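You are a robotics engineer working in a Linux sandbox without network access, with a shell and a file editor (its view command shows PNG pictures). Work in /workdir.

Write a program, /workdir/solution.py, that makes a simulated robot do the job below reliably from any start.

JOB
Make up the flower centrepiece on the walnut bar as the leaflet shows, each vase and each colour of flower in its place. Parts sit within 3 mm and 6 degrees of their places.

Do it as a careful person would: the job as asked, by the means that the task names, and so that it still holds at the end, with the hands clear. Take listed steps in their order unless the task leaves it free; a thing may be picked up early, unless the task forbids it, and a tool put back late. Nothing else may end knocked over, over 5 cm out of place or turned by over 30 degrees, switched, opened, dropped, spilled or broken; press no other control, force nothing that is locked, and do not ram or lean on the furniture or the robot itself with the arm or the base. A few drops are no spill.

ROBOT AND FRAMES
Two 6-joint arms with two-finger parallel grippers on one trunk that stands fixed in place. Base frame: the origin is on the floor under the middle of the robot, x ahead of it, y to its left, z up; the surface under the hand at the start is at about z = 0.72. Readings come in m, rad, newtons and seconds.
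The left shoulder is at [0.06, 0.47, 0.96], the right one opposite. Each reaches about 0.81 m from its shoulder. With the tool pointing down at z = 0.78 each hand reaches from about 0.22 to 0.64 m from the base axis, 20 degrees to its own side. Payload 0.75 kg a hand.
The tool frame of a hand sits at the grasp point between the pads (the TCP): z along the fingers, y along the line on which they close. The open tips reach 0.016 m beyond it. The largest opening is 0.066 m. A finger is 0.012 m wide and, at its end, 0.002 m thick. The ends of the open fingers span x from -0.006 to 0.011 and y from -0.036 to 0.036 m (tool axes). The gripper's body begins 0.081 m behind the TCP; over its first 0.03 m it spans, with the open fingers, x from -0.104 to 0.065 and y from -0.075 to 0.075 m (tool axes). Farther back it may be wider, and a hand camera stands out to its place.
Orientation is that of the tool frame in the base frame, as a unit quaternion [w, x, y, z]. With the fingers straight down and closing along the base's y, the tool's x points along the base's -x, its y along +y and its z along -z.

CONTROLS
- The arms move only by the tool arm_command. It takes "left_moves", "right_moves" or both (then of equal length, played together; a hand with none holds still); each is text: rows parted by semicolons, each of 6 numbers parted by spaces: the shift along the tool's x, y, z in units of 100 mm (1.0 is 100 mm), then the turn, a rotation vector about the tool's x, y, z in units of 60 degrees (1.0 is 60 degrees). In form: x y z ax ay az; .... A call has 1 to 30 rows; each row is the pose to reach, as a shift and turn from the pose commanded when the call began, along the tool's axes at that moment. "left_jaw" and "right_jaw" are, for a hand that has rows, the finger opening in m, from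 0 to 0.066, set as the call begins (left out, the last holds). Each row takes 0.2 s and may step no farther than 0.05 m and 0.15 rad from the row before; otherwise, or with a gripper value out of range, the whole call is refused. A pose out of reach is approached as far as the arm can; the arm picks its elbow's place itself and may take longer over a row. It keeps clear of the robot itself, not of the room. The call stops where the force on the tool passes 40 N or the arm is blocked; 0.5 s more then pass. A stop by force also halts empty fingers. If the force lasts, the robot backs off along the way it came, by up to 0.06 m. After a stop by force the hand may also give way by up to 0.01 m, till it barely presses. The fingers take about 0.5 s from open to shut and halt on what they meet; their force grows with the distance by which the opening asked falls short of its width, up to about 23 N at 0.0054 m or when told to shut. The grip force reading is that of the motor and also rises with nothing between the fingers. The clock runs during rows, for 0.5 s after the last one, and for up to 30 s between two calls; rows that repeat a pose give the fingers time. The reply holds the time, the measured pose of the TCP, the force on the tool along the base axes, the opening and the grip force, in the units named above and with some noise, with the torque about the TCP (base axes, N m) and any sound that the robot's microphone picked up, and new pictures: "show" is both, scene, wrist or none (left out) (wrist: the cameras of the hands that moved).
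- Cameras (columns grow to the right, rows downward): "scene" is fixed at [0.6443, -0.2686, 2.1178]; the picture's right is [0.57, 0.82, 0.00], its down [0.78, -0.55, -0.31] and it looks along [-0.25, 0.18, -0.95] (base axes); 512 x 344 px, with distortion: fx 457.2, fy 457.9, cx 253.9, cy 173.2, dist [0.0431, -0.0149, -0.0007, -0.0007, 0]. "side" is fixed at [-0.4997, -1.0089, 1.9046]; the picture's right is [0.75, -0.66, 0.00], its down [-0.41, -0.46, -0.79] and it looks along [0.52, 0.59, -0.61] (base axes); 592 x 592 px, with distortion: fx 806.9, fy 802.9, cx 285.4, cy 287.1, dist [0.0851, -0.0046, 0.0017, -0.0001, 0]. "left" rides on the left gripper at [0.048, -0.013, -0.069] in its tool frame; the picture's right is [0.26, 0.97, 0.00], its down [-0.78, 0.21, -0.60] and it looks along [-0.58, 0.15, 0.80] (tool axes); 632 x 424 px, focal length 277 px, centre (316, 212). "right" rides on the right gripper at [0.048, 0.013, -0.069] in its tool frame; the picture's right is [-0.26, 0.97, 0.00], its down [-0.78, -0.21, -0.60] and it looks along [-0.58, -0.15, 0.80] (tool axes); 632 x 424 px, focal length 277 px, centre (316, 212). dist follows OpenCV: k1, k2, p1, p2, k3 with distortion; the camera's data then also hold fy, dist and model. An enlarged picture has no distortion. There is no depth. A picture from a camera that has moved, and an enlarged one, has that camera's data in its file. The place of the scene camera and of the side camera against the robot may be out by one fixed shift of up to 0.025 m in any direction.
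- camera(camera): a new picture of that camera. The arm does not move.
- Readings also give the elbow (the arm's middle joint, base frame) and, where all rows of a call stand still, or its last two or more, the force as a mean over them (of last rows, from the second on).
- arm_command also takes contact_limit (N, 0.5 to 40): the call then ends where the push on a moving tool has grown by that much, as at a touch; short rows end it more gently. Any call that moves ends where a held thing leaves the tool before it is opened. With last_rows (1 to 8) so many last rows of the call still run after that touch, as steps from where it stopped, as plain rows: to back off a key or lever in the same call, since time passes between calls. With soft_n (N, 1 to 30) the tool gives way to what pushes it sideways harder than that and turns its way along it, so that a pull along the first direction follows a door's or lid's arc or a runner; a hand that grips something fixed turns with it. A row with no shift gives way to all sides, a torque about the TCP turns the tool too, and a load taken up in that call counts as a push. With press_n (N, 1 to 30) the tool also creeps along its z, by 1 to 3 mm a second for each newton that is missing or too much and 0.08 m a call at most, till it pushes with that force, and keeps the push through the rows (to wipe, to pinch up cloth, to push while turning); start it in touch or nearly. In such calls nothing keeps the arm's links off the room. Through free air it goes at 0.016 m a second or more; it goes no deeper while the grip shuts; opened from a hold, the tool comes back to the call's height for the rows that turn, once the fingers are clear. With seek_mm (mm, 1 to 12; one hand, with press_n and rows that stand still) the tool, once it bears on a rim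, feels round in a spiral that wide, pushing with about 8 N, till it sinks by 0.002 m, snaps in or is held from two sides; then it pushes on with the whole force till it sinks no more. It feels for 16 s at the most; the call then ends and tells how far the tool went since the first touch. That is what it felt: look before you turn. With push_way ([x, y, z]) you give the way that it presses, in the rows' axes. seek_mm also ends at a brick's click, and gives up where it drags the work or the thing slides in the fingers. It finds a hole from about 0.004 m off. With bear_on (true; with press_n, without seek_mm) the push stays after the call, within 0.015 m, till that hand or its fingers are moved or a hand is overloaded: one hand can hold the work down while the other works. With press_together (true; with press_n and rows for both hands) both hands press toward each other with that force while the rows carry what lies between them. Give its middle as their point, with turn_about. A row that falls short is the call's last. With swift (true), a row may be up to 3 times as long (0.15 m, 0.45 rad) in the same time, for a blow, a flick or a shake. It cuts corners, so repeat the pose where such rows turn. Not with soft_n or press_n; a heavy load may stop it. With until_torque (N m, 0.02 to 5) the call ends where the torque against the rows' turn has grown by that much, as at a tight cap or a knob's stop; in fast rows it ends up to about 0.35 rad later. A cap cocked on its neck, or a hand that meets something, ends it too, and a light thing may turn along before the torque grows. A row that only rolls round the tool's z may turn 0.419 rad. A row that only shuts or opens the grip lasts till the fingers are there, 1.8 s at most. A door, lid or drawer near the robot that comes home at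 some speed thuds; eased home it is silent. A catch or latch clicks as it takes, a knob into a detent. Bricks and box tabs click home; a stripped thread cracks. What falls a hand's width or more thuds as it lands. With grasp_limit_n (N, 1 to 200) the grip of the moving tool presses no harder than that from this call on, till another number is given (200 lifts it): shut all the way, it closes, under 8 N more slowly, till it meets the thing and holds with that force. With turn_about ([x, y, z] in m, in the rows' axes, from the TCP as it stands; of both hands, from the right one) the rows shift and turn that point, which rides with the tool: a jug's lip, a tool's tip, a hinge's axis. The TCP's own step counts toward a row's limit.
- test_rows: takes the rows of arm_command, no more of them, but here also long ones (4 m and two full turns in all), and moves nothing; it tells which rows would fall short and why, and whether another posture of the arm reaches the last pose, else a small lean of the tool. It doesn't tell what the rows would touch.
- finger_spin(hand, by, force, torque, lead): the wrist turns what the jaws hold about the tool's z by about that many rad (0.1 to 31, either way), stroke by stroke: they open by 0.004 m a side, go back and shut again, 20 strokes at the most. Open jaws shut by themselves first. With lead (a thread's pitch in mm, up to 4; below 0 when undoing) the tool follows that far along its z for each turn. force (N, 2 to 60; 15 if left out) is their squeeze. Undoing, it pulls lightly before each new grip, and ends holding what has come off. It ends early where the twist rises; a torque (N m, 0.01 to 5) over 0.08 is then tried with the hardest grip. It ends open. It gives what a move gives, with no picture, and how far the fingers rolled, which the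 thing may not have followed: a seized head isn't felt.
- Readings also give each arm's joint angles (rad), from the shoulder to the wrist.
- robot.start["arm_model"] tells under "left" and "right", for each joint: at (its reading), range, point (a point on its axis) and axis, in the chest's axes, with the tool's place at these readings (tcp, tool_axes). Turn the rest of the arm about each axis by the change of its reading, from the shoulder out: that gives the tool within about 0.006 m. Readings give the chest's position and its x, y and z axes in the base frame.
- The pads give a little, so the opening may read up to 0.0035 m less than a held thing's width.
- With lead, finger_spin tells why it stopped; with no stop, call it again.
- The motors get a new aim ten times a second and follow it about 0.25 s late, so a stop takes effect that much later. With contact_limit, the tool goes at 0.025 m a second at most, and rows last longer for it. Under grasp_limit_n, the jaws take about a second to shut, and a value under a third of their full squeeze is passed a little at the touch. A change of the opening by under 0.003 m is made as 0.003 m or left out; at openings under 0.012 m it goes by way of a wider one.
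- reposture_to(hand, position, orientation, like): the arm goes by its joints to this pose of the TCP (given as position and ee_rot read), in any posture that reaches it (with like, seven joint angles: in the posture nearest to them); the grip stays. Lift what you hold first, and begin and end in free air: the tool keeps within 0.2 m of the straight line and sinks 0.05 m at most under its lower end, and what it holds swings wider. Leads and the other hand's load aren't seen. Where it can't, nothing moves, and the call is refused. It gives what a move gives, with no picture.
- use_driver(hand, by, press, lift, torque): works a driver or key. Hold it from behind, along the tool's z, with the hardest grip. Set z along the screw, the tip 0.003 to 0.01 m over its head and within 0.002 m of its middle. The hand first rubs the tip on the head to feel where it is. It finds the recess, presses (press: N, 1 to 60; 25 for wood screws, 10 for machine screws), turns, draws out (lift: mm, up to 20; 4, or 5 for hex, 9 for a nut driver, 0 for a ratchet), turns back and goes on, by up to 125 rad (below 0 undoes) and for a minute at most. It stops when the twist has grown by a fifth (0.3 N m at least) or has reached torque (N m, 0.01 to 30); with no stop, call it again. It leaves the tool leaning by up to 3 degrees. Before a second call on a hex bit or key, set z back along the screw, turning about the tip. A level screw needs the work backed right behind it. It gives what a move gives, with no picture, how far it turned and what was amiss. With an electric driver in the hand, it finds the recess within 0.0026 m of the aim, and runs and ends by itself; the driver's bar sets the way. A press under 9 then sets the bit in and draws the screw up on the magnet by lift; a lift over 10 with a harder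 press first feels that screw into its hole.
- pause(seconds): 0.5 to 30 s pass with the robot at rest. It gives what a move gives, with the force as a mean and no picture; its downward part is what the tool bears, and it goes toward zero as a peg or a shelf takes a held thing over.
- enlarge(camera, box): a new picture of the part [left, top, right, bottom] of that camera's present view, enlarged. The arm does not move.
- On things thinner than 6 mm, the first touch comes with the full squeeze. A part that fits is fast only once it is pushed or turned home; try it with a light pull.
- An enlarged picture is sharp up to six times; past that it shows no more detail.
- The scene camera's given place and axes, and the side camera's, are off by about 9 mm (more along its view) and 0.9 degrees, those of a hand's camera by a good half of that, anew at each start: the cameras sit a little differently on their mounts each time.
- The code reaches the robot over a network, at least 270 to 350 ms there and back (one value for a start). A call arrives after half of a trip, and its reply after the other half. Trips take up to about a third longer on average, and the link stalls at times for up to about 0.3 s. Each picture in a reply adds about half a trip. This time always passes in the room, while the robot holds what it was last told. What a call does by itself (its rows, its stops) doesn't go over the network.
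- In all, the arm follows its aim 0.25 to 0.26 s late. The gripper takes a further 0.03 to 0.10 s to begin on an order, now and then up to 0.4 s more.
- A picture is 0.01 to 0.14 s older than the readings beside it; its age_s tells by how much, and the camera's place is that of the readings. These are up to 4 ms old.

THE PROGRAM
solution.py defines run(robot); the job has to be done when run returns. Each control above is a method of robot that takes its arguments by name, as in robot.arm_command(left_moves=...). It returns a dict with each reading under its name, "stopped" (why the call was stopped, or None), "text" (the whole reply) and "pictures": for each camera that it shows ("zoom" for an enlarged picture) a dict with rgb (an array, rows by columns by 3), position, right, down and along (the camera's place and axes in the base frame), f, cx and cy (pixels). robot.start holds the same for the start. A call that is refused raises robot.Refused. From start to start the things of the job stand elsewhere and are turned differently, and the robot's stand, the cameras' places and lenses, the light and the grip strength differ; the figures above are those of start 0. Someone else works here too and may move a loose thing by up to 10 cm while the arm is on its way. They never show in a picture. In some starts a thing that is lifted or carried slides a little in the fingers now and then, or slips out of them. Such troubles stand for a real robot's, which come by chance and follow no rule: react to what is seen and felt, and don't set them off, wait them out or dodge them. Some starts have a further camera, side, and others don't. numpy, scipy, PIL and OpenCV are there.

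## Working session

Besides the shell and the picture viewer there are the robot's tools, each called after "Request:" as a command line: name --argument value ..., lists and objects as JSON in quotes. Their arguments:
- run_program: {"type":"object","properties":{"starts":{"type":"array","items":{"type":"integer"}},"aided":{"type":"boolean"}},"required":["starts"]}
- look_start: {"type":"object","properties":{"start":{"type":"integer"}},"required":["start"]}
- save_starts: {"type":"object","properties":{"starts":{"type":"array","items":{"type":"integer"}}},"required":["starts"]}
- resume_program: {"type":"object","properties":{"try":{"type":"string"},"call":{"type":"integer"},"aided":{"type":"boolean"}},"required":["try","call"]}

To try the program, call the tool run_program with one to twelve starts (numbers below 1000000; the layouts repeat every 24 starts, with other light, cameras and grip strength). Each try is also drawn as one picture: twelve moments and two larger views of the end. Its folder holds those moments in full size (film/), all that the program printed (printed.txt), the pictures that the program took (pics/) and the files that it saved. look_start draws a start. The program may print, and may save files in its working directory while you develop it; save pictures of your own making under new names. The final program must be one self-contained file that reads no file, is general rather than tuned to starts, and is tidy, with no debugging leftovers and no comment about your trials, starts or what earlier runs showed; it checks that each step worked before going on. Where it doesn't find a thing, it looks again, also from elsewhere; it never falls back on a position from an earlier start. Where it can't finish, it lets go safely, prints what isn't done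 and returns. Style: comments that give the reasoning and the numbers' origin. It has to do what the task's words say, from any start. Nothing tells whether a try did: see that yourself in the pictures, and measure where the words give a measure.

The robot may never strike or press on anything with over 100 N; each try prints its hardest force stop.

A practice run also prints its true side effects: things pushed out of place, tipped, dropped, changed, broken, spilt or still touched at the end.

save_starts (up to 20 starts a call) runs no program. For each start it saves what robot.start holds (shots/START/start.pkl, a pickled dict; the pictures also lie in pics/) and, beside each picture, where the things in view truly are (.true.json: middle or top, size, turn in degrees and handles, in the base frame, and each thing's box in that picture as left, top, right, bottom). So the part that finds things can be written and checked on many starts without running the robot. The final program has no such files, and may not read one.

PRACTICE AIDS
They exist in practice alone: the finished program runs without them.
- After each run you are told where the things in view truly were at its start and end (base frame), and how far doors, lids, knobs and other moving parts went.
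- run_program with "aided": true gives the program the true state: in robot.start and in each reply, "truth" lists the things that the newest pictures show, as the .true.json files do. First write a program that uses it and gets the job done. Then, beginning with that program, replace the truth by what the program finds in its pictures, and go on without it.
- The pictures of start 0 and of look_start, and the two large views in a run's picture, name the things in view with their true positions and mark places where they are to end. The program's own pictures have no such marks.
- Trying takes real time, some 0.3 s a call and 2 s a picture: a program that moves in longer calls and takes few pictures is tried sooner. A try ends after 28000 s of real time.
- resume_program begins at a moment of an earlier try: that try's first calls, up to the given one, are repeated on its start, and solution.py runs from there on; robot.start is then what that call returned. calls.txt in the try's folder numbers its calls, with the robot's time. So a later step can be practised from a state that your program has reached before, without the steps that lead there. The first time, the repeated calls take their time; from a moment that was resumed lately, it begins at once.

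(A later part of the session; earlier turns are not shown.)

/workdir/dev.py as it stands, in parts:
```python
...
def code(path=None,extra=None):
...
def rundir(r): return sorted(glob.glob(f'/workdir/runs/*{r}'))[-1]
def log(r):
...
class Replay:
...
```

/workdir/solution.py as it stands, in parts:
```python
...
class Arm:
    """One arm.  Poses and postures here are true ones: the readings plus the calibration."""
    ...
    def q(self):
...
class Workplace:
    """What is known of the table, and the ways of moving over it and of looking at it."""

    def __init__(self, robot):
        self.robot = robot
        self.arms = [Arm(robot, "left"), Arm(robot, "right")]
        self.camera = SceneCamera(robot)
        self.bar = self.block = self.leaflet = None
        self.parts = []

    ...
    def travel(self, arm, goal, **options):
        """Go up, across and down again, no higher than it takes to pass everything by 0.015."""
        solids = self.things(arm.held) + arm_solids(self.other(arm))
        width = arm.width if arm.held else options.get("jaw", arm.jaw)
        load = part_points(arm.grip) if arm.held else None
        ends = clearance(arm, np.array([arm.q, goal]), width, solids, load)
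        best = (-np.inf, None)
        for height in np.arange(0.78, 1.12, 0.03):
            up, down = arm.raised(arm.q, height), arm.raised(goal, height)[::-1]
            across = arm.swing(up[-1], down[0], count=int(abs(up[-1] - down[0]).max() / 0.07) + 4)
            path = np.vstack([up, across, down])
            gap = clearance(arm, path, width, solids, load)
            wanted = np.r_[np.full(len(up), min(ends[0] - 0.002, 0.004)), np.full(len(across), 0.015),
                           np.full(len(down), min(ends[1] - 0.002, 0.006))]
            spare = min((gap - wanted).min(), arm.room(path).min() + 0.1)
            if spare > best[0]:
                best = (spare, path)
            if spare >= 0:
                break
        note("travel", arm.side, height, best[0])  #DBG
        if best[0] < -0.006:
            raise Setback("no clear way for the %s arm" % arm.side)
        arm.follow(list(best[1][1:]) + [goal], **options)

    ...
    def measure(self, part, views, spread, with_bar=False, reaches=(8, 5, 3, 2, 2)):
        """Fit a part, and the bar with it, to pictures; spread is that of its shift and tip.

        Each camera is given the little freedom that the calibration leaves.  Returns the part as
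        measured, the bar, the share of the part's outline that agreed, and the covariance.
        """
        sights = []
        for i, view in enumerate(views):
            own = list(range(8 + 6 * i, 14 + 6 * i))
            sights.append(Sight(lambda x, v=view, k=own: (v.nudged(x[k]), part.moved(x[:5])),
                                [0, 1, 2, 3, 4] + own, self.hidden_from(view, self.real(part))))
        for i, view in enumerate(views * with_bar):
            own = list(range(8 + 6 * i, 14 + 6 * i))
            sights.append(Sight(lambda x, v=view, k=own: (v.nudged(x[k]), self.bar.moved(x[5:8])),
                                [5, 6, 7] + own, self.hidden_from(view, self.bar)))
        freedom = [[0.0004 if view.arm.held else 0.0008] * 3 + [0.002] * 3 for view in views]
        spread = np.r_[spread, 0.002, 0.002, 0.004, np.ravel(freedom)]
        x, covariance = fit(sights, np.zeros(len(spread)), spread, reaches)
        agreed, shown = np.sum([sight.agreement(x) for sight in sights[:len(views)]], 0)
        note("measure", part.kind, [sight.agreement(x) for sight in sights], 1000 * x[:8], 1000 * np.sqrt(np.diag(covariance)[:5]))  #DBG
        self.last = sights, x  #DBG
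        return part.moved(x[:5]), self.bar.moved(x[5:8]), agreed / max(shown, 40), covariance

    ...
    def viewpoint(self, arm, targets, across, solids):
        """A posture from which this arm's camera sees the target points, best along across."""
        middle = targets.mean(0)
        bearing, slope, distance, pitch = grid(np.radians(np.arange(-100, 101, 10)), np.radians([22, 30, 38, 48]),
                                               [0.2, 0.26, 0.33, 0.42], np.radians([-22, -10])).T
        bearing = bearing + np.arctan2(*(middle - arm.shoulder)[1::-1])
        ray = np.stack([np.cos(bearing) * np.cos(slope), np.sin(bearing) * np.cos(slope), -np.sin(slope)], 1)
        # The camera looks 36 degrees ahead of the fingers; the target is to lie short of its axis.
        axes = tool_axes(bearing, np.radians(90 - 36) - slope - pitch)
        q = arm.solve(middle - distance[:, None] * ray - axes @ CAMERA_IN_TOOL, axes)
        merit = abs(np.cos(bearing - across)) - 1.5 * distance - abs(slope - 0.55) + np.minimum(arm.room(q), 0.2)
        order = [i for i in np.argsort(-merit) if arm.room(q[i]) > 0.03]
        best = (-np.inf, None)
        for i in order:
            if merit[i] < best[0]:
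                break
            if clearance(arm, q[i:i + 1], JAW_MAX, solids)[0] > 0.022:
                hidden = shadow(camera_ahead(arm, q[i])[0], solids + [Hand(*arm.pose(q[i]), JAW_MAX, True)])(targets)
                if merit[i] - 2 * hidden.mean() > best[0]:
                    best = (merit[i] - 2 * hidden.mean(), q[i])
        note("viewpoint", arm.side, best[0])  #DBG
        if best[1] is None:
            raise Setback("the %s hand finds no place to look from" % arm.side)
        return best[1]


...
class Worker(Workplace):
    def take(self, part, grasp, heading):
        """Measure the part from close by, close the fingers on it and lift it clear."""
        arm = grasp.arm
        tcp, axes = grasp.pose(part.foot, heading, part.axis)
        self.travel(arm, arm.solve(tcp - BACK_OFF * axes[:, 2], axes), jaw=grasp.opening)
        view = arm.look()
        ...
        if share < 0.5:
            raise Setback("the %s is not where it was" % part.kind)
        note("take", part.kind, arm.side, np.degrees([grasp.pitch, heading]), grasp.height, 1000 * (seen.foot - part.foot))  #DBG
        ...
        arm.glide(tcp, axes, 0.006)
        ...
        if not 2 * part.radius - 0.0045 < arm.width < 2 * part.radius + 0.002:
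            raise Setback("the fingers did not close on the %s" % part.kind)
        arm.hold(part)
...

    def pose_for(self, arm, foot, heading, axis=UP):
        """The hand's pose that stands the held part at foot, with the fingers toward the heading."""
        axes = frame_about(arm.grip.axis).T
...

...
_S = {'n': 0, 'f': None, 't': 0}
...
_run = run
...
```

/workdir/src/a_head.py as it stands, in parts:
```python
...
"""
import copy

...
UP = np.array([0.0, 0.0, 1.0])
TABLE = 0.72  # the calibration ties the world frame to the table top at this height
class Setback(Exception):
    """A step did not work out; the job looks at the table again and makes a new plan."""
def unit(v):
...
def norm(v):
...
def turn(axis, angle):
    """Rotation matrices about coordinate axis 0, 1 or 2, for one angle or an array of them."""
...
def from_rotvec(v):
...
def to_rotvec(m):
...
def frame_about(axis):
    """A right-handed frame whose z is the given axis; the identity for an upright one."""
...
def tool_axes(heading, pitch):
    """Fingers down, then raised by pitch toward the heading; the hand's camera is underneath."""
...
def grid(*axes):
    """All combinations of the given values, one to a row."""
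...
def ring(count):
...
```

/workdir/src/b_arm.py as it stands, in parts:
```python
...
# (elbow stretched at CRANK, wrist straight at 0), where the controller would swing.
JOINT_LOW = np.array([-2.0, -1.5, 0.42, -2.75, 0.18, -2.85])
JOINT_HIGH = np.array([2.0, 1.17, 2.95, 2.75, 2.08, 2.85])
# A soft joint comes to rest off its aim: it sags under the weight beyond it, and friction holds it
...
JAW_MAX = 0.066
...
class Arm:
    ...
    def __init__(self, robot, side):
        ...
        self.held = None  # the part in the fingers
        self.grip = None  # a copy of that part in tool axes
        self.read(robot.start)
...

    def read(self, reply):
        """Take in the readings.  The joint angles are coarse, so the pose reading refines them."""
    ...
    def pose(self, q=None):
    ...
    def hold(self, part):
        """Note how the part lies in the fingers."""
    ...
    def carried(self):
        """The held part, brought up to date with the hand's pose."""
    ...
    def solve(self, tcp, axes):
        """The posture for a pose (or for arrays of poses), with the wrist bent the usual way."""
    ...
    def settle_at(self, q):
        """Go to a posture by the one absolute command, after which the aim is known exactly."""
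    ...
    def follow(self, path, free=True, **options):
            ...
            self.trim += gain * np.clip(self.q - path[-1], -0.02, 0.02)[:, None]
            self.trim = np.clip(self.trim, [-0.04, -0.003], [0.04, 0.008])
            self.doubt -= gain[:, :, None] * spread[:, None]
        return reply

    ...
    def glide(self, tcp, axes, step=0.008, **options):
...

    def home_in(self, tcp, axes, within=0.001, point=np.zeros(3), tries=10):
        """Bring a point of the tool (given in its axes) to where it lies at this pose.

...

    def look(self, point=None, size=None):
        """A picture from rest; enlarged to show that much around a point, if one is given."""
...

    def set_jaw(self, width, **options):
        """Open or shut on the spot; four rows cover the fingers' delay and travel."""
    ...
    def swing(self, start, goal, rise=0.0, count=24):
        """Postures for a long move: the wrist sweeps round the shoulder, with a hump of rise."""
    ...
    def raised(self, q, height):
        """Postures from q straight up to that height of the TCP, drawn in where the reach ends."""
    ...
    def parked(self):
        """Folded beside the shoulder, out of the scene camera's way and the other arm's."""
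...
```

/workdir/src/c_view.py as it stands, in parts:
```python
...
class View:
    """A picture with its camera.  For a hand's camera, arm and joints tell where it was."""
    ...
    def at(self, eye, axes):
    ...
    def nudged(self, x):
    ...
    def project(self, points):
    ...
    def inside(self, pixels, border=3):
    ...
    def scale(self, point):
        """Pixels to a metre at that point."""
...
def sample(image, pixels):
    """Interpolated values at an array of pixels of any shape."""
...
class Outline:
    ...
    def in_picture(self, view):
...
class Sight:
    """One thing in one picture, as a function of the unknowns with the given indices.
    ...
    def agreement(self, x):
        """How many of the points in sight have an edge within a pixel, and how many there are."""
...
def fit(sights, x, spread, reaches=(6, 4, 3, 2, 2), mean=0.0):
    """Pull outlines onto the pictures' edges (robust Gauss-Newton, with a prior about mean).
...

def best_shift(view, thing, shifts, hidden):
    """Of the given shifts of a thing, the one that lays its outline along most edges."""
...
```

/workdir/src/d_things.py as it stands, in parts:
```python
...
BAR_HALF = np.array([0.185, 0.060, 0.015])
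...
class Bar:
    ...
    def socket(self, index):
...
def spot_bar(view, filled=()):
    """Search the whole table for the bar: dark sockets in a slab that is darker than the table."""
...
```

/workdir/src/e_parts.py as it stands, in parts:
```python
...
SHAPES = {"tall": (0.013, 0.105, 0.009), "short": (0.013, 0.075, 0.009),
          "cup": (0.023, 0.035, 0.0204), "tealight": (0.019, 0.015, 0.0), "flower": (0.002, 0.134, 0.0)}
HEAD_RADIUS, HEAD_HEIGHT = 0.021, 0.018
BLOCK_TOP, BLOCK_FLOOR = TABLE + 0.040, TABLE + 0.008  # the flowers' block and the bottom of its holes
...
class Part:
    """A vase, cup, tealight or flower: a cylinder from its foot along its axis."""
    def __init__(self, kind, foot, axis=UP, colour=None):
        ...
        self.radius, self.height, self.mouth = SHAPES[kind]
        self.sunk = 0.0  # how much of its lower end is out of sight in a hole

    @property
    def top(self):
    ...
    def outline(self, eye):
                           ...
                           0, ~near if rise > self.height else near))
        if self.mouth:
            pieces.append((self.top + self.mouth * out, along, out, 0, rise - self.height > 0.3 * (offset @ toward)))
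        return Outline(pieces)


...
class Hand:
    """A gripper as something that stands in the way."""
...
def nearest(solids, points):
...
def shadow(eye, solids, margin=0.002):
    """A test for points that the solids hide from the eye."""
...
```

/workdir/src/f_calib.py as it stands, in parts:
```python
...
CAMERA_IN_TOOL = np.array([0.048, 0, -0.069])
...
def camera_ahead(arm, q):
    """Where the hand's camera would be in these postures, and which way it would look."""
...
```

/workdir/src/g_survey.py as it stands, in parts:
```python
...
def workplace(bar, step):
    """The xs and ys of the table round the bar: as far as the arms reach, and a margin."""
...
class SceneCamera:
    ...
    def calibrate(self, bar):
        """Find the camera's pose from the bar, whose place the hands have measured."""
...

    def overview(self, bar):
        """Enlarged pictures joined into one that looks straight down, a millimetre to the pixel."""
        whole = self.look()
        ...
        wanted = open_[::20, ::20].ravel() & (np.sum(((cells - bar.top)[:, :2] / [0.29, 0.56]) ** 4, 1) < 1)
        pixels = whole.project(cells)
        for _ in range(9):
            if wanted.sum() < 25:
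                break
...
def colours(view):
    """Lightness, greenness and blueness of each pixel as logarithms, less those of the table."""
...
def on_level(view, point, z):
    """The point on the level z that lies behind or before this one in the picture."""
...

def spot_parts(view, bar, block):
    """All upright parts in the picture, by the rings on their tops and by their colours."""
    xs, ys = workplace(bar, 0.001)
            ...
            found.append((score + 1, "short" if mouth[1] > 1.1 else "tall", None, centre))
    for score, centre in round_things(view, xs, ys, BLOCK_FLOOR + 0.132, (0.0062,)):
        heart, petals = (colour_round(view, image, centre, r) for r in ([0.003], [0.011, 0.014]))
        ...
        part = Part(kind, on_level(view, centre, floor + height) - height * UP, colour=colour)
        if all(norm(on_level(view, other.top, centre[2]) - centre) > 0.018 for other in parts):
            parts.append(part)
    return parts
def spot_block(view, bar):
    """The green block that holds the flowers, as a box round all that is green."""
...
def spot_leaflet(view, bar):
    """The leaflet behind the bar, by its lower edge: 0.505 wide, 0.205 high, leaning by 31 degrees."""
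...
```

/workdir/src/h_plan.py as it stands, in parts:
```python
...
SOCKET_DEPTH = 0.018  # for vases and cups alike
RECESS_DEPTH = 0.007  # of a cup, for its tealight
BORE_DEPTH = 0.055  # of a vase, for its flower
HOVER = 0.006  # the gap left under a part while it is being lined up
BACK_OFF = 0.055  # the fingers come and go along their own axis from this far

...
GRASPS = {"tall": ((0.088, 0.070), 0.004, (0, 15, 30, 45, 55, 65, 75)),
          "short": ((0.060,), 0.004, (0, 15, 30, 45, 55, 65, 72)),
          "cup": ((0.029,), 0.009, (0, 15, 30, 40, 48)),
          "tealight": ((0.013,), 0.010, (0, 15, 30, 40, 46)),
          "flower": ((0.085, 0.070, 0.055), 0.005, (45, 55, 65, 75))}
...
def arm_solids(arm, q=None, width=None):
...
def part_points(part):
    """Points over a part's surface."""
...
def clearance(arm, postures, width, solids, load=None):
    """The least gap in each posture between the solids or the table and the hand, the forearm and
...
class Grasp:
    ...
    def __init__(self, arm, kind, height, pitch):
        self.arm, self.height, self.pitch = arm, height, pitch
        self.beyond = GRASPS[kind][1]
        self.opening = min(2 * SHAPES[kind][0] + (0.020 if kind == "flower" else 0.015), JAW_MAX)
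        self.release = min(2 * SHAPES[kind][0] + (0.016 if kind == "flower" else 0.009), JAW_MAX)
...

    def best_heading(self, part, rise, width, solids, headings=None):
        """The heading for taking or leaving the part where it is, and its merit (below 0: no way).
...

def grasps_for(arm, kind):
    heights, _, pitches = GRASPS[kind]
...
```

```bash
cd /workdir && cat > ex/r1.py <<'E'
import sys; sys.path.insert(0,'/workdir')
import dev,numpy as np,os,io,contextlib
r=sys.argv[1]; a,b=int(sys.argv[2]),int(sys.argv[3])
S=dev.code(path=dev.rundir(r)+'/solution.py'); L=dev.log(r); R=dev.Replay(L,S,b)
os.chdir('/tmp'); S._S['f']=open('/tmp/n.txt','w')
f0=S.Arm.follow
def f(s,path,*x,**k):
    q0=s.q; rep=f0(s,path,*x,**k)
    if R.i>=a: print(R.i,s.side[0],len(path),'q',s.q.round(2),'want',(1e3*(path[-1]-q0)).round(0),'err',(1e3*(s.q-path[-1])).round(0),'lead',s.lead.astype(int),'F',np.round(rep[s.side+'_force'],1))
    return rep
S.Arm.follow=f
try: S._run(R)
except dev.Halt: pass
E
python3 ex/r1.py 015_start13 73 96; python3 ex/r1.py 015_start12 64 80
```

```text
73 l 1 q [-0.53  0.9   1.09 -0.96  0.87  1.44] want [-10.   5.  -1.  33.  -4. -14.] err [-1.  3. -1.  2.  4. -7.] lead [-1  1  0  1 -1 -1] F [-2.3  1.4 -0.7]
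74 l 1 q [-0.53  0.9   1.08 -0.96  0.87  1.44] want [ 1.  0. -4.  0.  0.  0.] err [-0.  0. -5. -0.  0.  2.] lead [ 1  0 -1  0  0  0] F [-2.1  0.6 -1.5]
75 l 1 q [-0.53  0.9   1.09 -0.97  0.87  1.45] want [ 0. -0.  5.  0.  0.  0.] err [ 0.  0. -1. -4.  2.  7.] lead [0 0 1 0 0 0] F [ 1.9 -1.2 -0.3]
76 l 1 q [-0.53  0.9   1.09 -0.97  0.87  1.45] want [1. 0. 0. 0. 0. 0.] err [-1. -0.  3. -1.  1.  1.] lead [1 0 0 0 0 0] F [ 0.4  0.7 -0.7]
77 l 1 q [-0.53  0.9   1.09 -0.97  0.87  1.45] want [1. 0. 0. 0. 0. 0.] err [-1. -0. -0. -1. -1.  1.] lead [1 0 0 0 0 0] F [ 0.9 -0.4 -1.5]
78 l 16 q [-0.54  0.94  1.04 -0.97  0.87  1.45] want [ -2.  39. -40.   1.  -1.  -3.] err [-6. -1. -7. -4.  4.  3.] lead [-1  1 -1  1  1 -1] F [-3.7  1.9  3.2]
79 l 6 q [-0.54  0.92  1.03 -0.95  0.89  1.43] want [ -0. -17. -15.  22.  18. -34.] err [-0.  1. -1. -3.  1.  9.] lead [ 0 -1 -1  1  1 -1] F [ 0.3 -1.2 -2.1]
80 l 13 q [-0.51  0.8   1.39 -1.4   0.73  2.02] want [  25. -130.  371. -460. -159.  606.] err [  3.   4. -10.   9.   2. -12.] lead [ 1 -1  1 -1 -1  1] F [ 3.8 -1.8 -3.3]
84 l 1 q [-0.53  0.81  1.35 -1.32  0.72  1.91] want [ -16.   21.  -54.  103.   -8. -121.] err [  0.  -3.  12. -17.  -6.  14.] lead [-1  1 -1  1 -1 -1] F [-3.   1.7  0.2]
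85 l 16 q [-0.52  0.81  1.37 -1.36  0.72  1.96] want [  2.   3.  31. -38.  -6.  52.] err [ 3. -6. -7. -1.  1. -2.] lead [ 1 -1  1 -1 -1  1] F [ 3.5 -2.5 -1.2]
86 l 5 q [-0.52  0.79  1.38 -1.33  0.73  1.93] want [  1. -24.   8.  18.   4. -23.] err [ -1.  -1.   2.  13.   8. -11.] lead [ 0 -1  1  1  1 -1] F [ 2.4 -2.2 -2.4]
87 l 14 q [-0.54  0.93  0.98 -0.86  0.93  1.31] want [ -22.  144. -390.  466.  194. -616.] err [ -1.   4. -13.   2.   6.  -3.] lead [-1  1 -1  1  1 -1] F [-3.6  2.9 -0.1]
91 l 1 q [-0.54  0.92  1.04 -0.91  0.88  1.38] want [  2. -13.  59. -44. -41.  63.] err [-3. -3.  6. -6. -4. 10.] lead [ 1 -1  1 -1 -1  1] F [ 3.3 -1.5 -2. ]
92 l 1 q [-0.54  0.92  1.05 -0.91  0.88  1.39] want [3. 0. 0. 0. 0. 0.] err [ 4. -1.  2. -4. -1.  5.] lead [1 0 0 0 0 0] F [-0.1 -0.2 -1.1]
93 l 1 q [-0.54  0.92  1.06 -0.92  0.87  1.39] want [-3.  1.  1.  0.  0.  0.] err [ -1.  -1.  15.  -5. -10.   5.] lead [-1  1  1  0  0  0] F [-0.3  0.6  0. ]
94 l 1 q [-0.54  0.91  1.05 -0.91  0.87  1.39] want [ 0. -4. -4.  0.  0.  0.] err [-0.  2. -5.  3.  1. -3.] lead [ 0 -1 -1  0  0  0] F [-0.5  0.1 -2.4]
95 l 16 q [-0.55  0.95  1.   -0.92  0.87  1.38] want [ -2.  46. -41.  -3.  -4.   4.] err [ -9.  -6.  -7.   1.   1. -16.] lead [-1  1 -1  1  1 -1] F [-4.8  0.6  3. ]
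96 l 12 q [-0.54  0.88  1.2  -1.13  0.77  1.68] want [  19.  -63.  202. -212. -105.  304.] err [ -7. -12.  -9.  -5.   0.  -3.] lead [ 1 -1  1 -1 -1  1] F [ 3.8 -3.3 -0.2]
64 r 29 q [ 0.52  0.85  1.04  0.6   0.99 -1.27] want [  634.  1523.  -983.   599.  -698. -1267.] err [ -2.   2. -15.  -1.  -4.   5.] lead [ 1  1 -1  1 -1 -1] F [-3.6 -1.2  0.9]
66 l 7 q [-0.9   0.9   1.07  0.99  0.88 -1.45] want [  11.   79. -182. -184.   83.  255.] err [  3.  -8.   7.   9. -10.  -8.] lead [ 1  1 -1 -1  1  1] F [-2.4  3.4 -0.7]
70 l 1 q [-0.9   0.92  1.08  1.    0.88 -1.45] want [-1. 14.  5.  0.  0.  0.] err [ 1.  2.  3.  3.  5. -2.] lead [-1  1  1  0  0  0] F [0.5 0.  0.3]
71 l 1 q [-0.9   0.91  1.08  1.    0.88 -1.48] want [  1.  -9.  11.   3. -16. -19.] err [-2.  3. -7.  1.  8. -6.] lead [ 1 -1  1  1 -1 -1] F [ 3.2 -3.8 -2.7]
72 l 16 q [-0.9   0.96  1.03  0.99  0.88 -1.46] want [  2.  40. -41.  -1.  -1.   3.] err [  2.   4. -11.  -8.   4.  14.] lead [ 1  1 -1 -1  1  1] F [-2.1  3.6 -0.9]
73 l 14 q [-0.9   0.89  1.23  1.23  0.77 -1.78] want [ -10.  -65.  209.  244. -104. -329.] err [  4.  -2. -10. -11.  -3.  10.] lead [-1 -1  1  1 -1 -1] F [ 3.7 -3.8 -2.6]
74 l 8 q [-0.9   0.85  1.23  1.18  0.79 -1.72] want [  0. -40.   2. -36.  13.  51.] err [-0.  0. -2. -5.  9.  6.] lead [ 0 -1  1 -1  1  1] F [ 1.9 -1.9 -2.5]
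75 l 7 q [-0.92  0.81  1.38  1.43  0.74 -2.04] want [ -13.  -42.  157.  256.  -39. -327.] err [  1.  -2.  -6.  -7. -14.   7.] lead [-1 -1  1  1 -1 -1] F [ 2.9 -3.  -3. ]
79 l 1 q [-0.92  0.84  1.38  1.5   0.77 -2.11] want [ -7.  31. -11.  55.  31. -56.] err [ 0.  1.  4.  6.  1. -7.] lead [-1  1 -1  1  1 -1] F [-1.8  2.2  0.3]
80 l 1 q [-0.92  0.84  1.37  1.5   0.77 -2.11] want [-1.  0.  0.  0.  0.  0.] err [ 0.  0. -1.  1.  1. -0.] lead [-1  0  0  0  0  0] F [ 0.3  1.  -1.3]
```

```bash
cd /workdir && tail -qn1 runs/015*/notes.txt; for d in runs/00[4-7]*; do echo $d $(ls $d/pics | wc -l) $(ls $d/pics | grep -c zoom); done; ls runs/005_start33/pics runs/006_start8/pics runs/007_start8/pics| grep png | tr '\n' ' '
```

```text
[238 504s] END real 304 s cpu 25 s
[217 450s] END real 262 s cpu 24 s
[229 458s] END real 279 s cpu 23 s
[235 483s] END real 279 s cpu 21 s
runs/004_start9 26 12
runs/005_start33 32 10
runs/006_start23 104 6
runs/006_start8 104 6
runs/007_start8 20 12
000_left.png 000_right.png 000_scene.png 000_side.png 003_right.png 005_zoom.png 006_right.png 007_right.png 008_right.png 011_left.png 012_zoom.png 014_zoom.png 015_left.png 016_zoom.png 018_left.png 020_zoom.png 000_left.png 000_right.png 000_scene.png 000_side.png 004_scene.png 005_zoom.png 006_zoom.png 007_zoom.png 008_left.png 010_left.png 011_left.png 013_left.png 014_left.png 016_left.png 017_left.png 018_left.png 020_left.png 021_left.png 023_left.png 024_left.png 025_left.png 027_left.png 028_left.png 030_left.png 031_left.png 033_left.png 034_left.png 036_left.png 037_left.png 039_left.png 042_right.png 044_right.png 045_right.png 047_right.png 048_right.png 049_right.png 051_right.png 052_right.png 054_right.png 055_right.png 056_right.png 058_right.png 059_right.png 060_right.png 062_right.png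 063_right.png 065_right.png 066_right.png 067_right.png 068_right.png 070_right.png 071_right.png 000_left.png 000_right.png 000_scene.png 000_side.png 006_zoom.png 008_zoom.png 011_zoom.png 014_zoom.png 016_zoom.png 019_zoom.png 
```

```bash
cd /workdir && python3 mont.py v/m.png 3 520 runs/005_start33/pics/{005_zoom,006_right,008_right}.png runs/007_start8/pics/{006,008,011,014,016,019}_zoom.png
```

```text
(no output)
```

View /workdir/v/m.png

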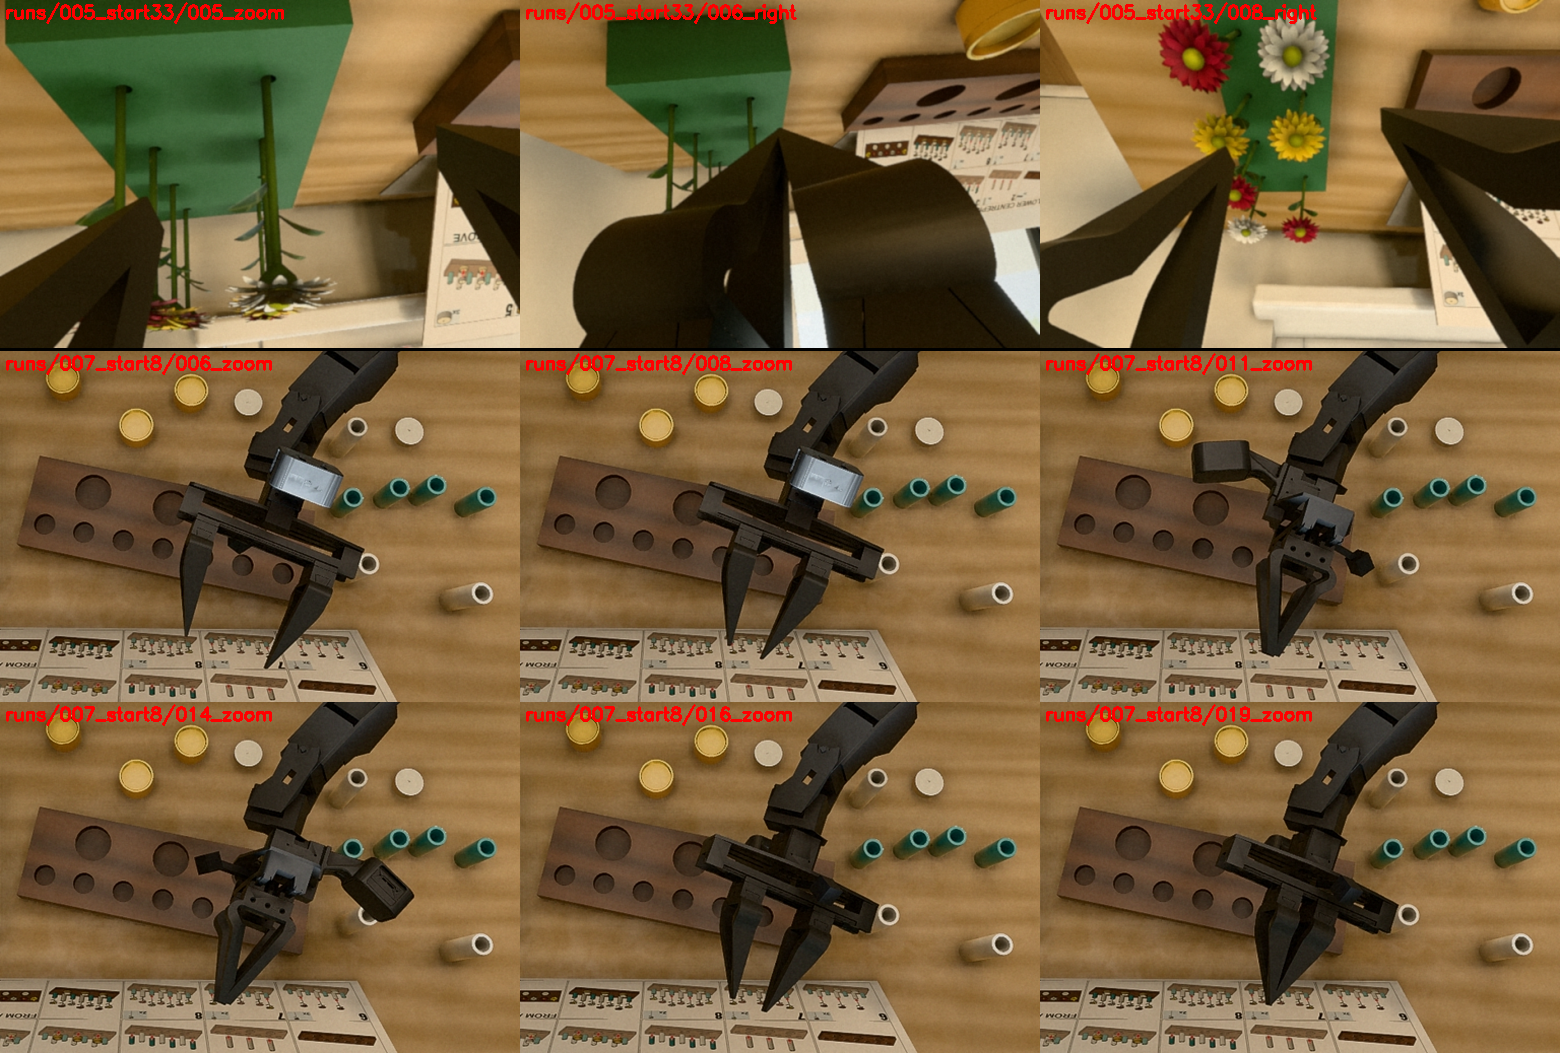

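```bash
cd /workdir && python3 - <<'E'
s=open('src/b_arm.py').read()
s=s.replace("JOINT_LOW = np.array([-2.0, -1.5, 0.42, -2.75, 0.18, -2.85])","JOINT_LOW = np.array([-2.0, -1.5, 0.42, -2.9, 0.18, -2.9])")
s=s.replace("JOINT_HIGH = np.array([2.0, 1.17, 2.95, 2.75, 2.08, 2.85])","JOINT_HIGH = np.array([2.0, 1.17, 2.95, 2.9, 2.08, 2.9])")
s=s.replace("""            self.trim = np.clip(self.trim, [-0.04, -0.003], [0.04, 0.008])
""","""            self.trim = np.clip(self.trim, [-0.04, -0.003], [0.04, 0.004])
            self.trim[0, 0] = 0  # the waist's axis is upright
""")
a=s.index('    def home_in'); b=s.index('    def look(')
s=s[:a]+'''    def shifted(self, point, shifts, joints=(1, 1, 1)):
        """Postures that shift a point of the tool (given in its axes) a little, by the chosen ones
        of waist, shoulder and elbow alone.  Every joint moves in small jumps, so the fewer the better."""
        tcp, axes = self.pose(self.q + 1e-4 * np.eye(4, 6, -1))
        places = tcp + axes @ point
        slope = (places[1:] - places[0]).T / 1e-4 * joints
        steps = np.linalg.solve(slope.T @ slope + 0.0005 * np.eye(3), slope.T @ np.transpose(shifts)).T
        return list(self.q + np.pad(steps, ((0, 0), (0, 3))))

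    def home_in(self, tcp, axes, within=0.001, point=np.zeros(3), tries=10):
        """Bring a point of the tool to where it lies at this pose; tells whether that worked.

        within is the miss allowed: one number, or three for outward, sideways and upward.
        """
        goal = tcp + axes @ point
        for left in range(tries, -1, -1):
            here, turned = self.pose()
            miss = goal - here - turned @ point
            off = abs(miss @ turn(2, self.q[0])) > within
            aimed = norm(to_rotvec(turned.T @ axes)) < (0.016 if 2 * left > tries else 0.03)
            if left == 0 or aimed and not off.any():
                return not off.any()
            in_plane = off[0] | off[2]
            self.follow(self.shifted(point, [miss], (off[1], in_plane, in_plane)) if aimed else [self.solve(tcp, axes)])

'''+s[b:]
open('src/b_arm.py','w').write(s)

s=open('src/c_view.py').read()
a=s.index('def best_shift')
s=s[:a]+'''def edge_directions(view, blur):
    """At each pixel the direction of the edge there, with its angle doubled so that light on dark
    is the same as dark on light; of length 1 at a clear edge and 0 where there is none."""
    picture = np.log(cv2.GaussianBlur(view.smooth, (0, 0), blur) + 20)
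    gx, gy = (cv2.Sobel(picture, cv2.CV_32F, *order) / 8 for order in ((1, 0), (0, 1)))
    size = np.sum(gx ** 2 + gy ** 2, -1) + (0.015 / blur) ** 2
    return np.dstack([np.sum(gx ** 2 - gy ** 2, -1) / size, np.sum(2 * gx * gy, -1) / size])


def edge_scores(view, directions, thing, shifts, hidden):
    """For each shift of a thing, how many points of its outline lie along an edge."""
    outline = thing.outline(view.eye)
    _, across = outline.in_picture(view)
    keep = outline.facing & ~hidden(outline.points)
    if not keep.any():
        return np.zeros(len(shifts))
    wanted = np.stack([across[keep, 0] ** 2 - across[keep, 1] ** 2, 2 * across[keep, 0] * across[keep, 1]], 1)
    pixels = view.project(outline.points[keep] + shifts[:, None])
    return np.sum(np.sum(sample(directions, pixels) * wanted, -1) * view.inside(pixels), 1)
'''
open('src/c_view.py','w').write(s)

s=open('src/e_parts.py').read()
s=s.replace('''        self.sunk = 0.0  # how much of its lower end is out of sight in a hole
''','''        self.sunk = 0.0  # how much of its lower end is out of sight in a hole
        self.place = None  # the socket that it stands in or over, once it is put there
''')
s=s.replace('''        if self.mouth:
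''','''        if flower:  # its heart shows from above
            out = ring(24) @ np.array([toward, side, self.axis])
            pieces.append((self.top - 0.002 * self.axis + HEART_RADIUS * out, np.cross(self.axis, out), out,
                           0, rise - self.height > 0.6 * (offset @ toward)))
        if self.mouth:
''')
s=s.replace("HEAD_RADIUS, HEAD_HEIGHT = 0.021, 0.018","HEAD_RADIUS, HEAD_HEIGHT, HEART_RADIUS = 0.021, 0.018, 0.0062")
open('src/e_parts.py','w').write(s)

s=open('src/g_survey.py').read()
s=s.replace("(0.0062,)","(HEART_RADIUS,)")
s=s.replace('''    def overview(self, bar):
        """Enlarged pictures joined into one that looks straight down, a millimetre to the pixel."""''','''    def overview(self, bar, around=None):
        """Enlarged pictures joined into one that looks straight down, a millimetre to the pixel.

        It is sharp round the given points, or else all over.
        """''')
s=s.replace('''        pixels = whole.project(cells)
''','''        if around is not None:
            wanted &= norm(cells[:, None] - [on_level(whole, point, TABLE) for point in around]).min(1) < 0.04
        pixels = whole.project(cells)
''')
s=s.replace("if wanted.sum() < 25:","if wanted.sum() < (25 if around is None else 3):")
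s=s.replace('''        if all(norm(on_level(view, other.top, centre[2]) - centre) > 0.018 for other in parts):
''','''        part.sunk = BLOCK_TOP - BLOCK_FLOOR if kind == "flower" else 0.0
        if all(norm(on_level(view, other.top, centre[2]) - centre) > 0.018 for other in placed + parts):
''')
s=s.replace('''def spot_parts(view, bar, block):
    """All upright parts in the picture, by the rings on their tops and by their colours."""''','''def spot_parts(view, bar, block, placed):
    """The upright parts that are not yet placed, by the rings on their tops and by their colours."""''')
open('src/g_survey.py','w').write(s)

s=open('src/h_plan.py').read()
a=s.index('    def best_heading'); b=s.index('def grasps_for')
s=s[:a]+'''    def best_heading(self, part, width, solids, lean=0.0):
        """The heading for taking or leaving the part where it is, and its merit (below 0: no way).

        The hand must be clear at the part, backed off from it, and with the part raised out of
        its hole; with a lean, also while the part leans outward by that much over the hole.
        """
        arm = self.arm
        outward = unit((part.foot - arm.shoulder) * [1, 1, 0])
        headings = np.arctan2(outward[1], outward[0]) + np.radians(np.arange(-132, 133, 4))
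        tcp, axes = self.pose(part.foot, headings, part.axis)
        back, rise = -BACK_OFF * axes[..., 2], (part.sunk + 0.012) * part.axis
        stages = [(tcp + shift, axes) for shift in (0, 0.4 * back, back, rise / 2, rise)]
        if lean:
            stages += [self.pose(part.foot + shift, headings, unit(UP + lean * outward)) for shift in (rise / 3, rise)]
        q = np.array([arm.solve(*stage) for stage in stages])
        room = np.where(abs(q - q[0]).max((0, 2)) < 1.0, arm.room(q).min(0), -1)
        gap = np.where(room > 0, 1.0, -1.0)
        # The way up from the backed-off place matters under the heads of flowers.
        upward = [arm.solve(tcp + back + height * UP, axes) for height in (0.025, 0.05)]
        for stage, postures in enumerate(list(q) + upward):
            open_ = gap > 0
            if open_.any():
                around = solids + [part] * (part.kind == "flower" and not 3 <= stage < len(q))
                gap[open_] = np.minimum(gap[open_], clearance(arm, postures[open_], width, around))
        merit = np.minimum(gap / 0.007, 1.0) - 0.1 + 0.2 * np.minimum(gap / 0.02, 1.0)
        ease = (0.5 + 0.5 * np.minimum(room / 0.35, 1)) * (1 - 0.03 * abs(q[0, :, 5]))
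        merit = np.where(merit > 0, merit * ease, -1)
        return merit.max(), headings[merit.argmax()]


'''+s[b:]
s=s.replace('''HOVER = 0.006  # the gap left under a part while it is being lined up
''','''# A leaning part dips into its hole by radius x lean, about 1.5 mm, and the rim then centres it.
LEAN = {"tall": 0.11, "short": 0.11, "cup": 0.075, "tealight": 0.07, "flower": 0.0}
''')
s=s.replace('''        self.beyond = GRASPS[kind][1]
''','''        self.beyond = GRASPS[kind][1]
''')
open('src/h_plan.py','w').write(s)
E
cat > src/i_table.py <<'E'


# ------------------------------------------------------------------- moving about and measuring

class Workplace:
    """What is known of the table, and the ways of moving over it and of looking at it."""

    def __init__(self, robot):
        self.robot = robot
        self.arms = [Arm(robot, "left"), Arm(robot, "right")]
        self.camera = SceneCamera(robot)
        self.bar = self.block = self.leaflet = None
        self.parts = []

    def other(self, arm):
        return self.arms[1 - self.arms.index(arm)]

    def things(self, *without):
        for arm in self.arms:
            if arm.held:
                arm.carried()
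        names = [getattr(thing, "name", thing) for thing in without]
        return [t for t in [self.bar, self.block, self.leaflet] + self.parts
                if t and getattr(t, "name", t) not in names]

    def seat(self, kind, index):
        """A part of that kind as it will stand at that socket."""
        floor = self.bar.socket(index) - SOCKET_DEPTH * UP
        depth, under = {"tealight": (RECESS_DEPTH, "cup"),
                        "flower": (BORE_DEPTH, "tall" if index % 2 else "short")}.get(kind, (SOCKET_DEPTH, None))
        part = Part(kind, floor + (SHAPES[under][1] - depth if under else 0) * UP)
        part.sunk, part.place = depth, index
        return part

    def set_bar(self, bar):
        """Note a new place of the bar, and of all that rides on it."""
        self.bar = bar
        placed = [part for part in self.parts if part.place is not None]
        bar.filled = tuple(part.place for part in placed)
        for part in placed:
            part.foot = self.seat(part.kind, part.place).foot

    def park(self, *arms):
        for arm in arms:
            if abs(arm.q - arm.parked()).max() > 0.1:
                self.travel(arm, arm.parked())

    def way(self, arm, goal, width):
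        """Up, across and down again, no higher than it takes to pass everything by 0.015.

        Returns the postures and by how much the worst of them is clearer than it has to be.
        """
        solids = self.things(arm.held) + arm_solids(self.other(arm))
        load = part_points(arm.grip) if arm.held else None
        ends = clearance(arm, np.array([arm.q, goal]), width, solids, load)
        best = (-np.inf, None)
        for height in np.arange(0.78, 1.18, 0.03):
            up, down = arm.raised(arm.q, height), arm.raised(goal, height)[::-1]
            across = arm.swing(up[-1], down[0], count=int(abs(up[-1] - down[0]).max() / 0.1) + 4)
            path = np.vstack([up, across, down])
            gap = clearance(arm, path, width, solids, load)
            wanted = np.r_[np.full(len(up), min(ends[0] - 0.002, 0.004)), np.full(len(across), 0.015),
                           np.full(len(down), min(ends[1] - 0.002, 0.006))]
            spare = min((gap - wanted).min(), (arm.room(path).min() + 0.14) / 5)
            if abs(np.diff(path, axis=0)).max() < 0.9 and spare > best[0]:
                best = (spare, list(path[1:]) + [goal])
            if best[0] >= 0:
                break
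        note("way", arm.side, height, best[0])  #DBG
        return best

    def travel(self, arm, goal, jaw=None):
        width = arm.width if jaw is None else max(jaw, arm.width)
        spare, path = self.way(arm, goal, width)
        other = self.other(arm)
        if spare < 0 and not other.held and abs(other.q - other.parked()).max() > 0.1:
            room, out_of_the_way = self.way(other, other.parked(), other.width)
            if room > spare:
                other.follow(out_of_the_way)
                spare, path = self.way(arm, goal, width)
        if spare < -0.008:
            raise Setback("no clear way for the %s arm" % arm.side)
        arm.follow(path, jaw=jaw)

    def watch(self, arm, targets, bearing, slope):
        """Bring this arm's camera to where it sees the target points, if it can be along that
        bearing (or against it) and looking down by that slope."""
        solids = self.things() + arm_solids(self.other(arm))
        middle = targets.mean(0)
        bearings, slopes, distance, short = grid(np.radians(np.arange(-110, 111, 10)), np.radians([20, 28, 36, 46, 56]),
                                                 [0.17, 0.21, 0.26, 0.33, 0.42], np.radians([10, 22])).T
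        bearings = bearings + np.arctan2(*(middle - arm.shoulder)[1::-1])
        ray = np.stack([np.cos(bearings) * np.cos(slopes), np.sin(bearings) * np.cos(slopes), -np.sin(slopes)], 1)
        # The camera looks 36 degrees ahead of the fingers; the target is to lie short of its axis.
        axes = tool_axes(bearings, np.radians(90 - 36) - slopes + short)
        q = arm.solve(middle - distance[:, None] * ray - axes @ CAMERA_IN_TOOL, axes)
        merit = (abs(np.cos(bearings - bearing)) - 1.5 * distance - abs(slopes - slope) + np.minimum(arm.room(q), 0.2)
                 - 0.04 * abs(q - arm.q).max(1))
        good = []
        for i in np.argsort(-merit):
            if len(good) > 3 and merit[i] < sorted(good)[-4][0]:
                break
            if arm.room(q[i]) > 0.03 and clearance(arm, q[i:i + 1], JAW_MAX, solids)[0] > 0.022:
                eye = camera_ahead(arm, q[i])[0]
                hidden = shadow(eye, solids + [Hand(*arm.pose(q[i]), JAW_MAX, True)], -0.001)(targets)
                good.append((merit[i] - 2 * hidden.mean(), i))
        for score, i in sorted(good, reverse=True)[:12]:
            spare, path = self.way(arm, q[i], JAW_MAX)
            if spare > -0.003:
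                note("watch", arm.side, score, distance[i], np.degrees([bearings[i] - bearing, slopes[i]]))  #DBG
                arm.follow(path, jaw=JAW_MAX)
                return arm.look()
        raise Setback("the %s hand finds no place to look from" % arm.side)

    def hidden_from(self, view, thing):
        """A test for the points of a thing that others cover in this picture."""
        hands = [Hand(*view.arm.pose(view.joints + view.arm.calibration[:6]), view.width, True),
                 view.other_hand or Hand(*self.other(view.arm).pose(), self.other(view.arm).width)]
        return shadow(view.eye, self.things(thing) + hands, 0.001)

    def search(self, views, groups, shifts):
        """Of groups of parts, each tried at all the shifts, the one that lies best along the edges."""
        step = norm(shifts[1] - shifts[0])
        scores = np.zeros((len(groups), len(shifts)))
        for view in views:
            directions = edge_directions(view, max(1.0, 0.5 * step * view.scale(groups[0][0].foot)))
            for row, group in zip(scores, groups):
                for part in group:
                    row += edge_scores(view, directions, part, shifts, self.hidden_from(view, part))
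        group, shift = np.unravel_index(scores.argmax(), scores.shape)
        return [part.at(part.foot + shifts[shift], part.axis) for part in groups[group]]

    def measure(self, part, views, spread, with_bar=False, reaches=(8, 5, 3, 2, 2)):
        """Fit a part, and the bar with it, to pictures; spread is that of its shift and tip.

        Each camera is given the little freedom that the calibration leaves.  Returns the part as
        measured and the share of its outline that agreed.
        """
        sights = []
        for i, view in enumerate(views):
            own = list(range(8 + 6 * i, 14 + 6 * i))
            sights.append(Sight(lambda x, v=view, k=own: (v.nudged(x[k]), part.moved(x[:5])),
                                [0, 1, 2, 3, 4] + own, self.hidden_from(view, part)))
        for i, view in enumerate(views * with_bar):
            own = list(range(8 + 6 * i, 14 + 6 * i))
            sights.append(Sight(lambda x, v=view, k=own, bar=self.bar: (v.nudged(x[k]), bar.moved(x[5:8])),
                                [5, 6, 7] + own, self.hidden_from(view, self.bar)))
        freedom = [[0.0004 if view.arm.held else 0.0008] * 3 + [0.002] * 3 for view in views]
        spread = np.r_[spread, 0.002, 0.002, 0.004, np.ravel(freedom)]
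        x, _ = fit(sights, np.zeros(len(spread)), spread, reaches)
        counts = np.array([sight.agreement(x) for sight in sights])
        note("measure", part.kind, counts.tolist(), (1000 * x[:8 if with_bar else 5]).round(1))  #DBG
        self.last = sights, x  #DBG
        if with_bar:
            agreed, shown = counts[len(views):].sum(0)
            if shown > 60 and agreed < 0.4 * shown:
                raise Setback("the bar is not where it was")
            self.set_bar(self.bar.moved(x[5:8]))
        agreed, shown = counts[:len(views)].sum(0)
        return part.moved(x[:5]), agreed / max(shown, 30)
E
sed -i 's/        self.arm = arm\n        if arm:/XX/' src/c_view.py
python3 - <<'E'
s=open('/workdir/src/i_table.py').read()
s=s.replace("view.other_hand or Hand(","Hand(")
open('/workdir/src/i_table.py','w').write(s)
E
cat > src/j_skills.py <<'E'


# ------------------------------------------------------------------------- taking and placing

def around(part):
    """A few points just outside a part, to be kept in sight."""
    return np.vstack([part.foot + h * part.axis + (part.radius + 0.002) * ring(6)
                      for h in np.linspace(part.sunk + 0.004, part.height + 0.002, 3)])


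class Worker(Workplace):
    def pose_for(self, arm, foot, heading, axis=UP):
        """The hand's pose that stands the held part at foot, with the fingers toward the heading."""
        axes = frame_about(arm.grip.axis).T
        sideways = axes[:, 1]
        axes = frame_about(axis) @ turn(2, heading + np.pi / 2 - np.arctan2(sideways[1], sideways[0])) @ axes
        return foot - axes @ arm.grip.foot, axes

    def locate(self, part, views, group):
        """Measure a standing part.  Its group shares the error that the scene camera left."""
        steps = np.arange(-0.014, 0.0141, 0.001)
        found = self.search(views, [group], grid(steps, steps, [0]))
        tip = 0.03 if part.kind == "flower" else 0.002
        seen, share = self.measure(found[group.index(part)], views, [0.003, 0.003, 0.0007, tip, tip])
        if share < 0.5:
            raise Setback("the %s is not where it was" % part.kind)
        note("locate", (1000 * (seen.foot - part.foot)).round(1), share)  #DBG
        for known, moved in zip(group, found):
            known.foot = moved.foot
        part.foot, part.axis = seen.foot, seen.axis

    def take(self, part, grasp, heading):
        """Look at a part from above, measure it again from close by, grip it and lift it clear."""
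        arm = grasp.arm
        # A thin stem shows only its bearing, so the first look at it is from another side.
        flower = part.kind == "flower"
        first = self.watch(arm, around(part), heading + flower * np.pi / 2, 0.9)
        self.locate(part, [first], [p for p in self.parts if p.place is None and norm(p.foot - part.foot) < 0.13])
        merit, heading = grasp.best_heading(part, grasp.opening, self.things(part))
        note("take", part.kind, arm.side, np.degrees([grasp.pitch, heading]).round(), grasp.height, merit)  #DBG
        if merit < 0:
            raise Setback("no room for the fingers at the %s" % part.kind)
        self.come_near(part, grasp, heading)
        self.locate(part, [arm.look()] + [first] * flower, [part])
        self.close_on(part, grasp, heading)
        tcp, axes = arm.pose()
        arm.glide(tcp + (part.sunk + 0.014) * part.axis, axes, 0.005, free=not flower)
        part.sunk = arm.grip.sunk = 0.0

    def come_near(self, part, grasp, heading):
        tcp, axes = grasp.pose(part.foot, heading, part.axis)
        self.travel(grasp.arm, grasp.arm.solve(tcp - BACK_OFF * axes[:, 2], axes), jaw=grasp.opening)

    def close_on(self, part, grasp, heading):
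        arm = grasp.arm
        tcp, axes = grasp.pose(part.foot, heading, part.axis)
        arm.home_in(tcp - 0.8 * BACK_OFF * axes[:, 2], axes, 0.002, tries=3)
        arm.glide(tcp, axes, 0.006)
        arm.home_in(tcp, axes, 0.0012, tries=6)
        arm.set_jaw(0)
        note("shut", (1000 * (arm.pose()[0] - tcp) @ axes).round(1), arm.width)  #DBG
        if not self.fits(arm, part):
            arm.set_jaw(grasp.opening)
            arm.glide(tcp - BACK_OFF * axes[:, 2], axes)
            raise Setback("the fingers did not close on the %s" % part.kind)
        arm.hold(part)
        arm.grasp = grasp
        arm.grip.foot[1] -= (arm.grip.foot + grasp.height * arm.grip.axis)[1]  # the fingers centre it

    @staticmethod
    def fits(arm, part):
        """Whether the fingers' opening is that of the part; their pads give by up to 0.0035."""
        return max(2 * part.radius - 0.0045, 0.001) < arm.width < 2 * part.radius + 0.003

    def check_grip(self, arm, with_bar):
        """Measure how the held part lies in the fingers, with the cameras of both hands."""
        part = arm.carried()
        views = [arm.look(), self.other(arm).look(part.foot + min(part.height / 2, 0.04) * part.axis, 0.14)]
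        if not self.fits(arm, part):
            raise Setback("the %s is no longer in the fingers" % part.kind)
        spread = [0.002] * 3 + [0.03] * 2
        seen, share = self.measure(part, views, spread, with_bar, (10, 6, 4, 3, 2, 2))
        if share < 0.7:
            # It may have slid between the pads and turned about the line that joins them.
            tcp, axes = arm.pose()
            pivot = tcp + arm.grasp.beyond * axes[:, 2]
            turns = [from_rotvec(angle * axes[:, 1]) for angle in np.arange(-0.6, 0.61, 0.03)]
            steps = np.arange(-0.018, 0.0181, 0.0015)
            found, = self.search(views, [[part.at(pivot + r @ (part.foot - pivot), r @ part.axis)] for r in turns],
                                 grid(steps, [0], steps) @ axes.T)
            seen, share = max((seen, share), self.measure(found, views, spread, with_bar), key=lambda m: m[1])
        if share < 0.45:
            raise Setback("the %s cannot be made out in the fingers" % part.kind)
        part.foot, part.axis = seen.foot, seen.axis
        arm.hold(part)

    def bring_over(self, arm, goal, heading, axis=UP):
        """Hold the part over its goal, with the other hand's camera watching from the side."""
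        mouth = goal.foot + goal.sunk * UP
        # The gap allows for a part that has slid down in the fingers on the way.
        self.travel(arm, arm.solve(*self.pose_for(arm, mouth + 0.022 * UP, heading, axis)))
        targets = np.vstack([mouth + h * UP + (goal.radius + 0.003) * ring(6) for h in (0.003, 0.018, 0.03)])
        self.watch(self.other(arm), targets, heading + np.pi / 2, 0.45)
        self.check_grip(arm, goal.place is not None)

    def let_go(self, arm):
        arm.carried()
        arm.held = None
        arm.set_jaw(arm.grasp.release)
        tcp, axes = arm.pose()
        arm.glide(tcp - BACK_OFF * axes[:, 2], axes)

    def stand_down(self, arm, goal, heading):
        """Stand the held part on the table."""
        part = arm.held
        self.bring_over(arm, goal, heading)
        arm.glide(*self.pose_for(arm, goal.foot + 0.005 * UP, heading), 0.004)
        arm.home_in(*self.pose_for(arm, goal.foot + 0.005 * UP, heading), 0.002, arm.grip.foot, 4)
        drop = arm.carried().foot[2] - TABLE + 0.002
        arm.follow(arm.shifted(arm.grip.foot, np.linspace(0.2, 1, 5)[:, None] * -drop * UP, (0, 1, 1)), free=False)
        note("stood", (1000 * (arm.carried().foot - goal.foot)).round(1), np.degrees(part.axis[:2]).round(1))  #DBG
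        self.let_go(arm)
        part.foot[2], part.axis = TABLE, UP

    def insert(self, arm, goal, heading, lean):
        """Put the held part into its hole.

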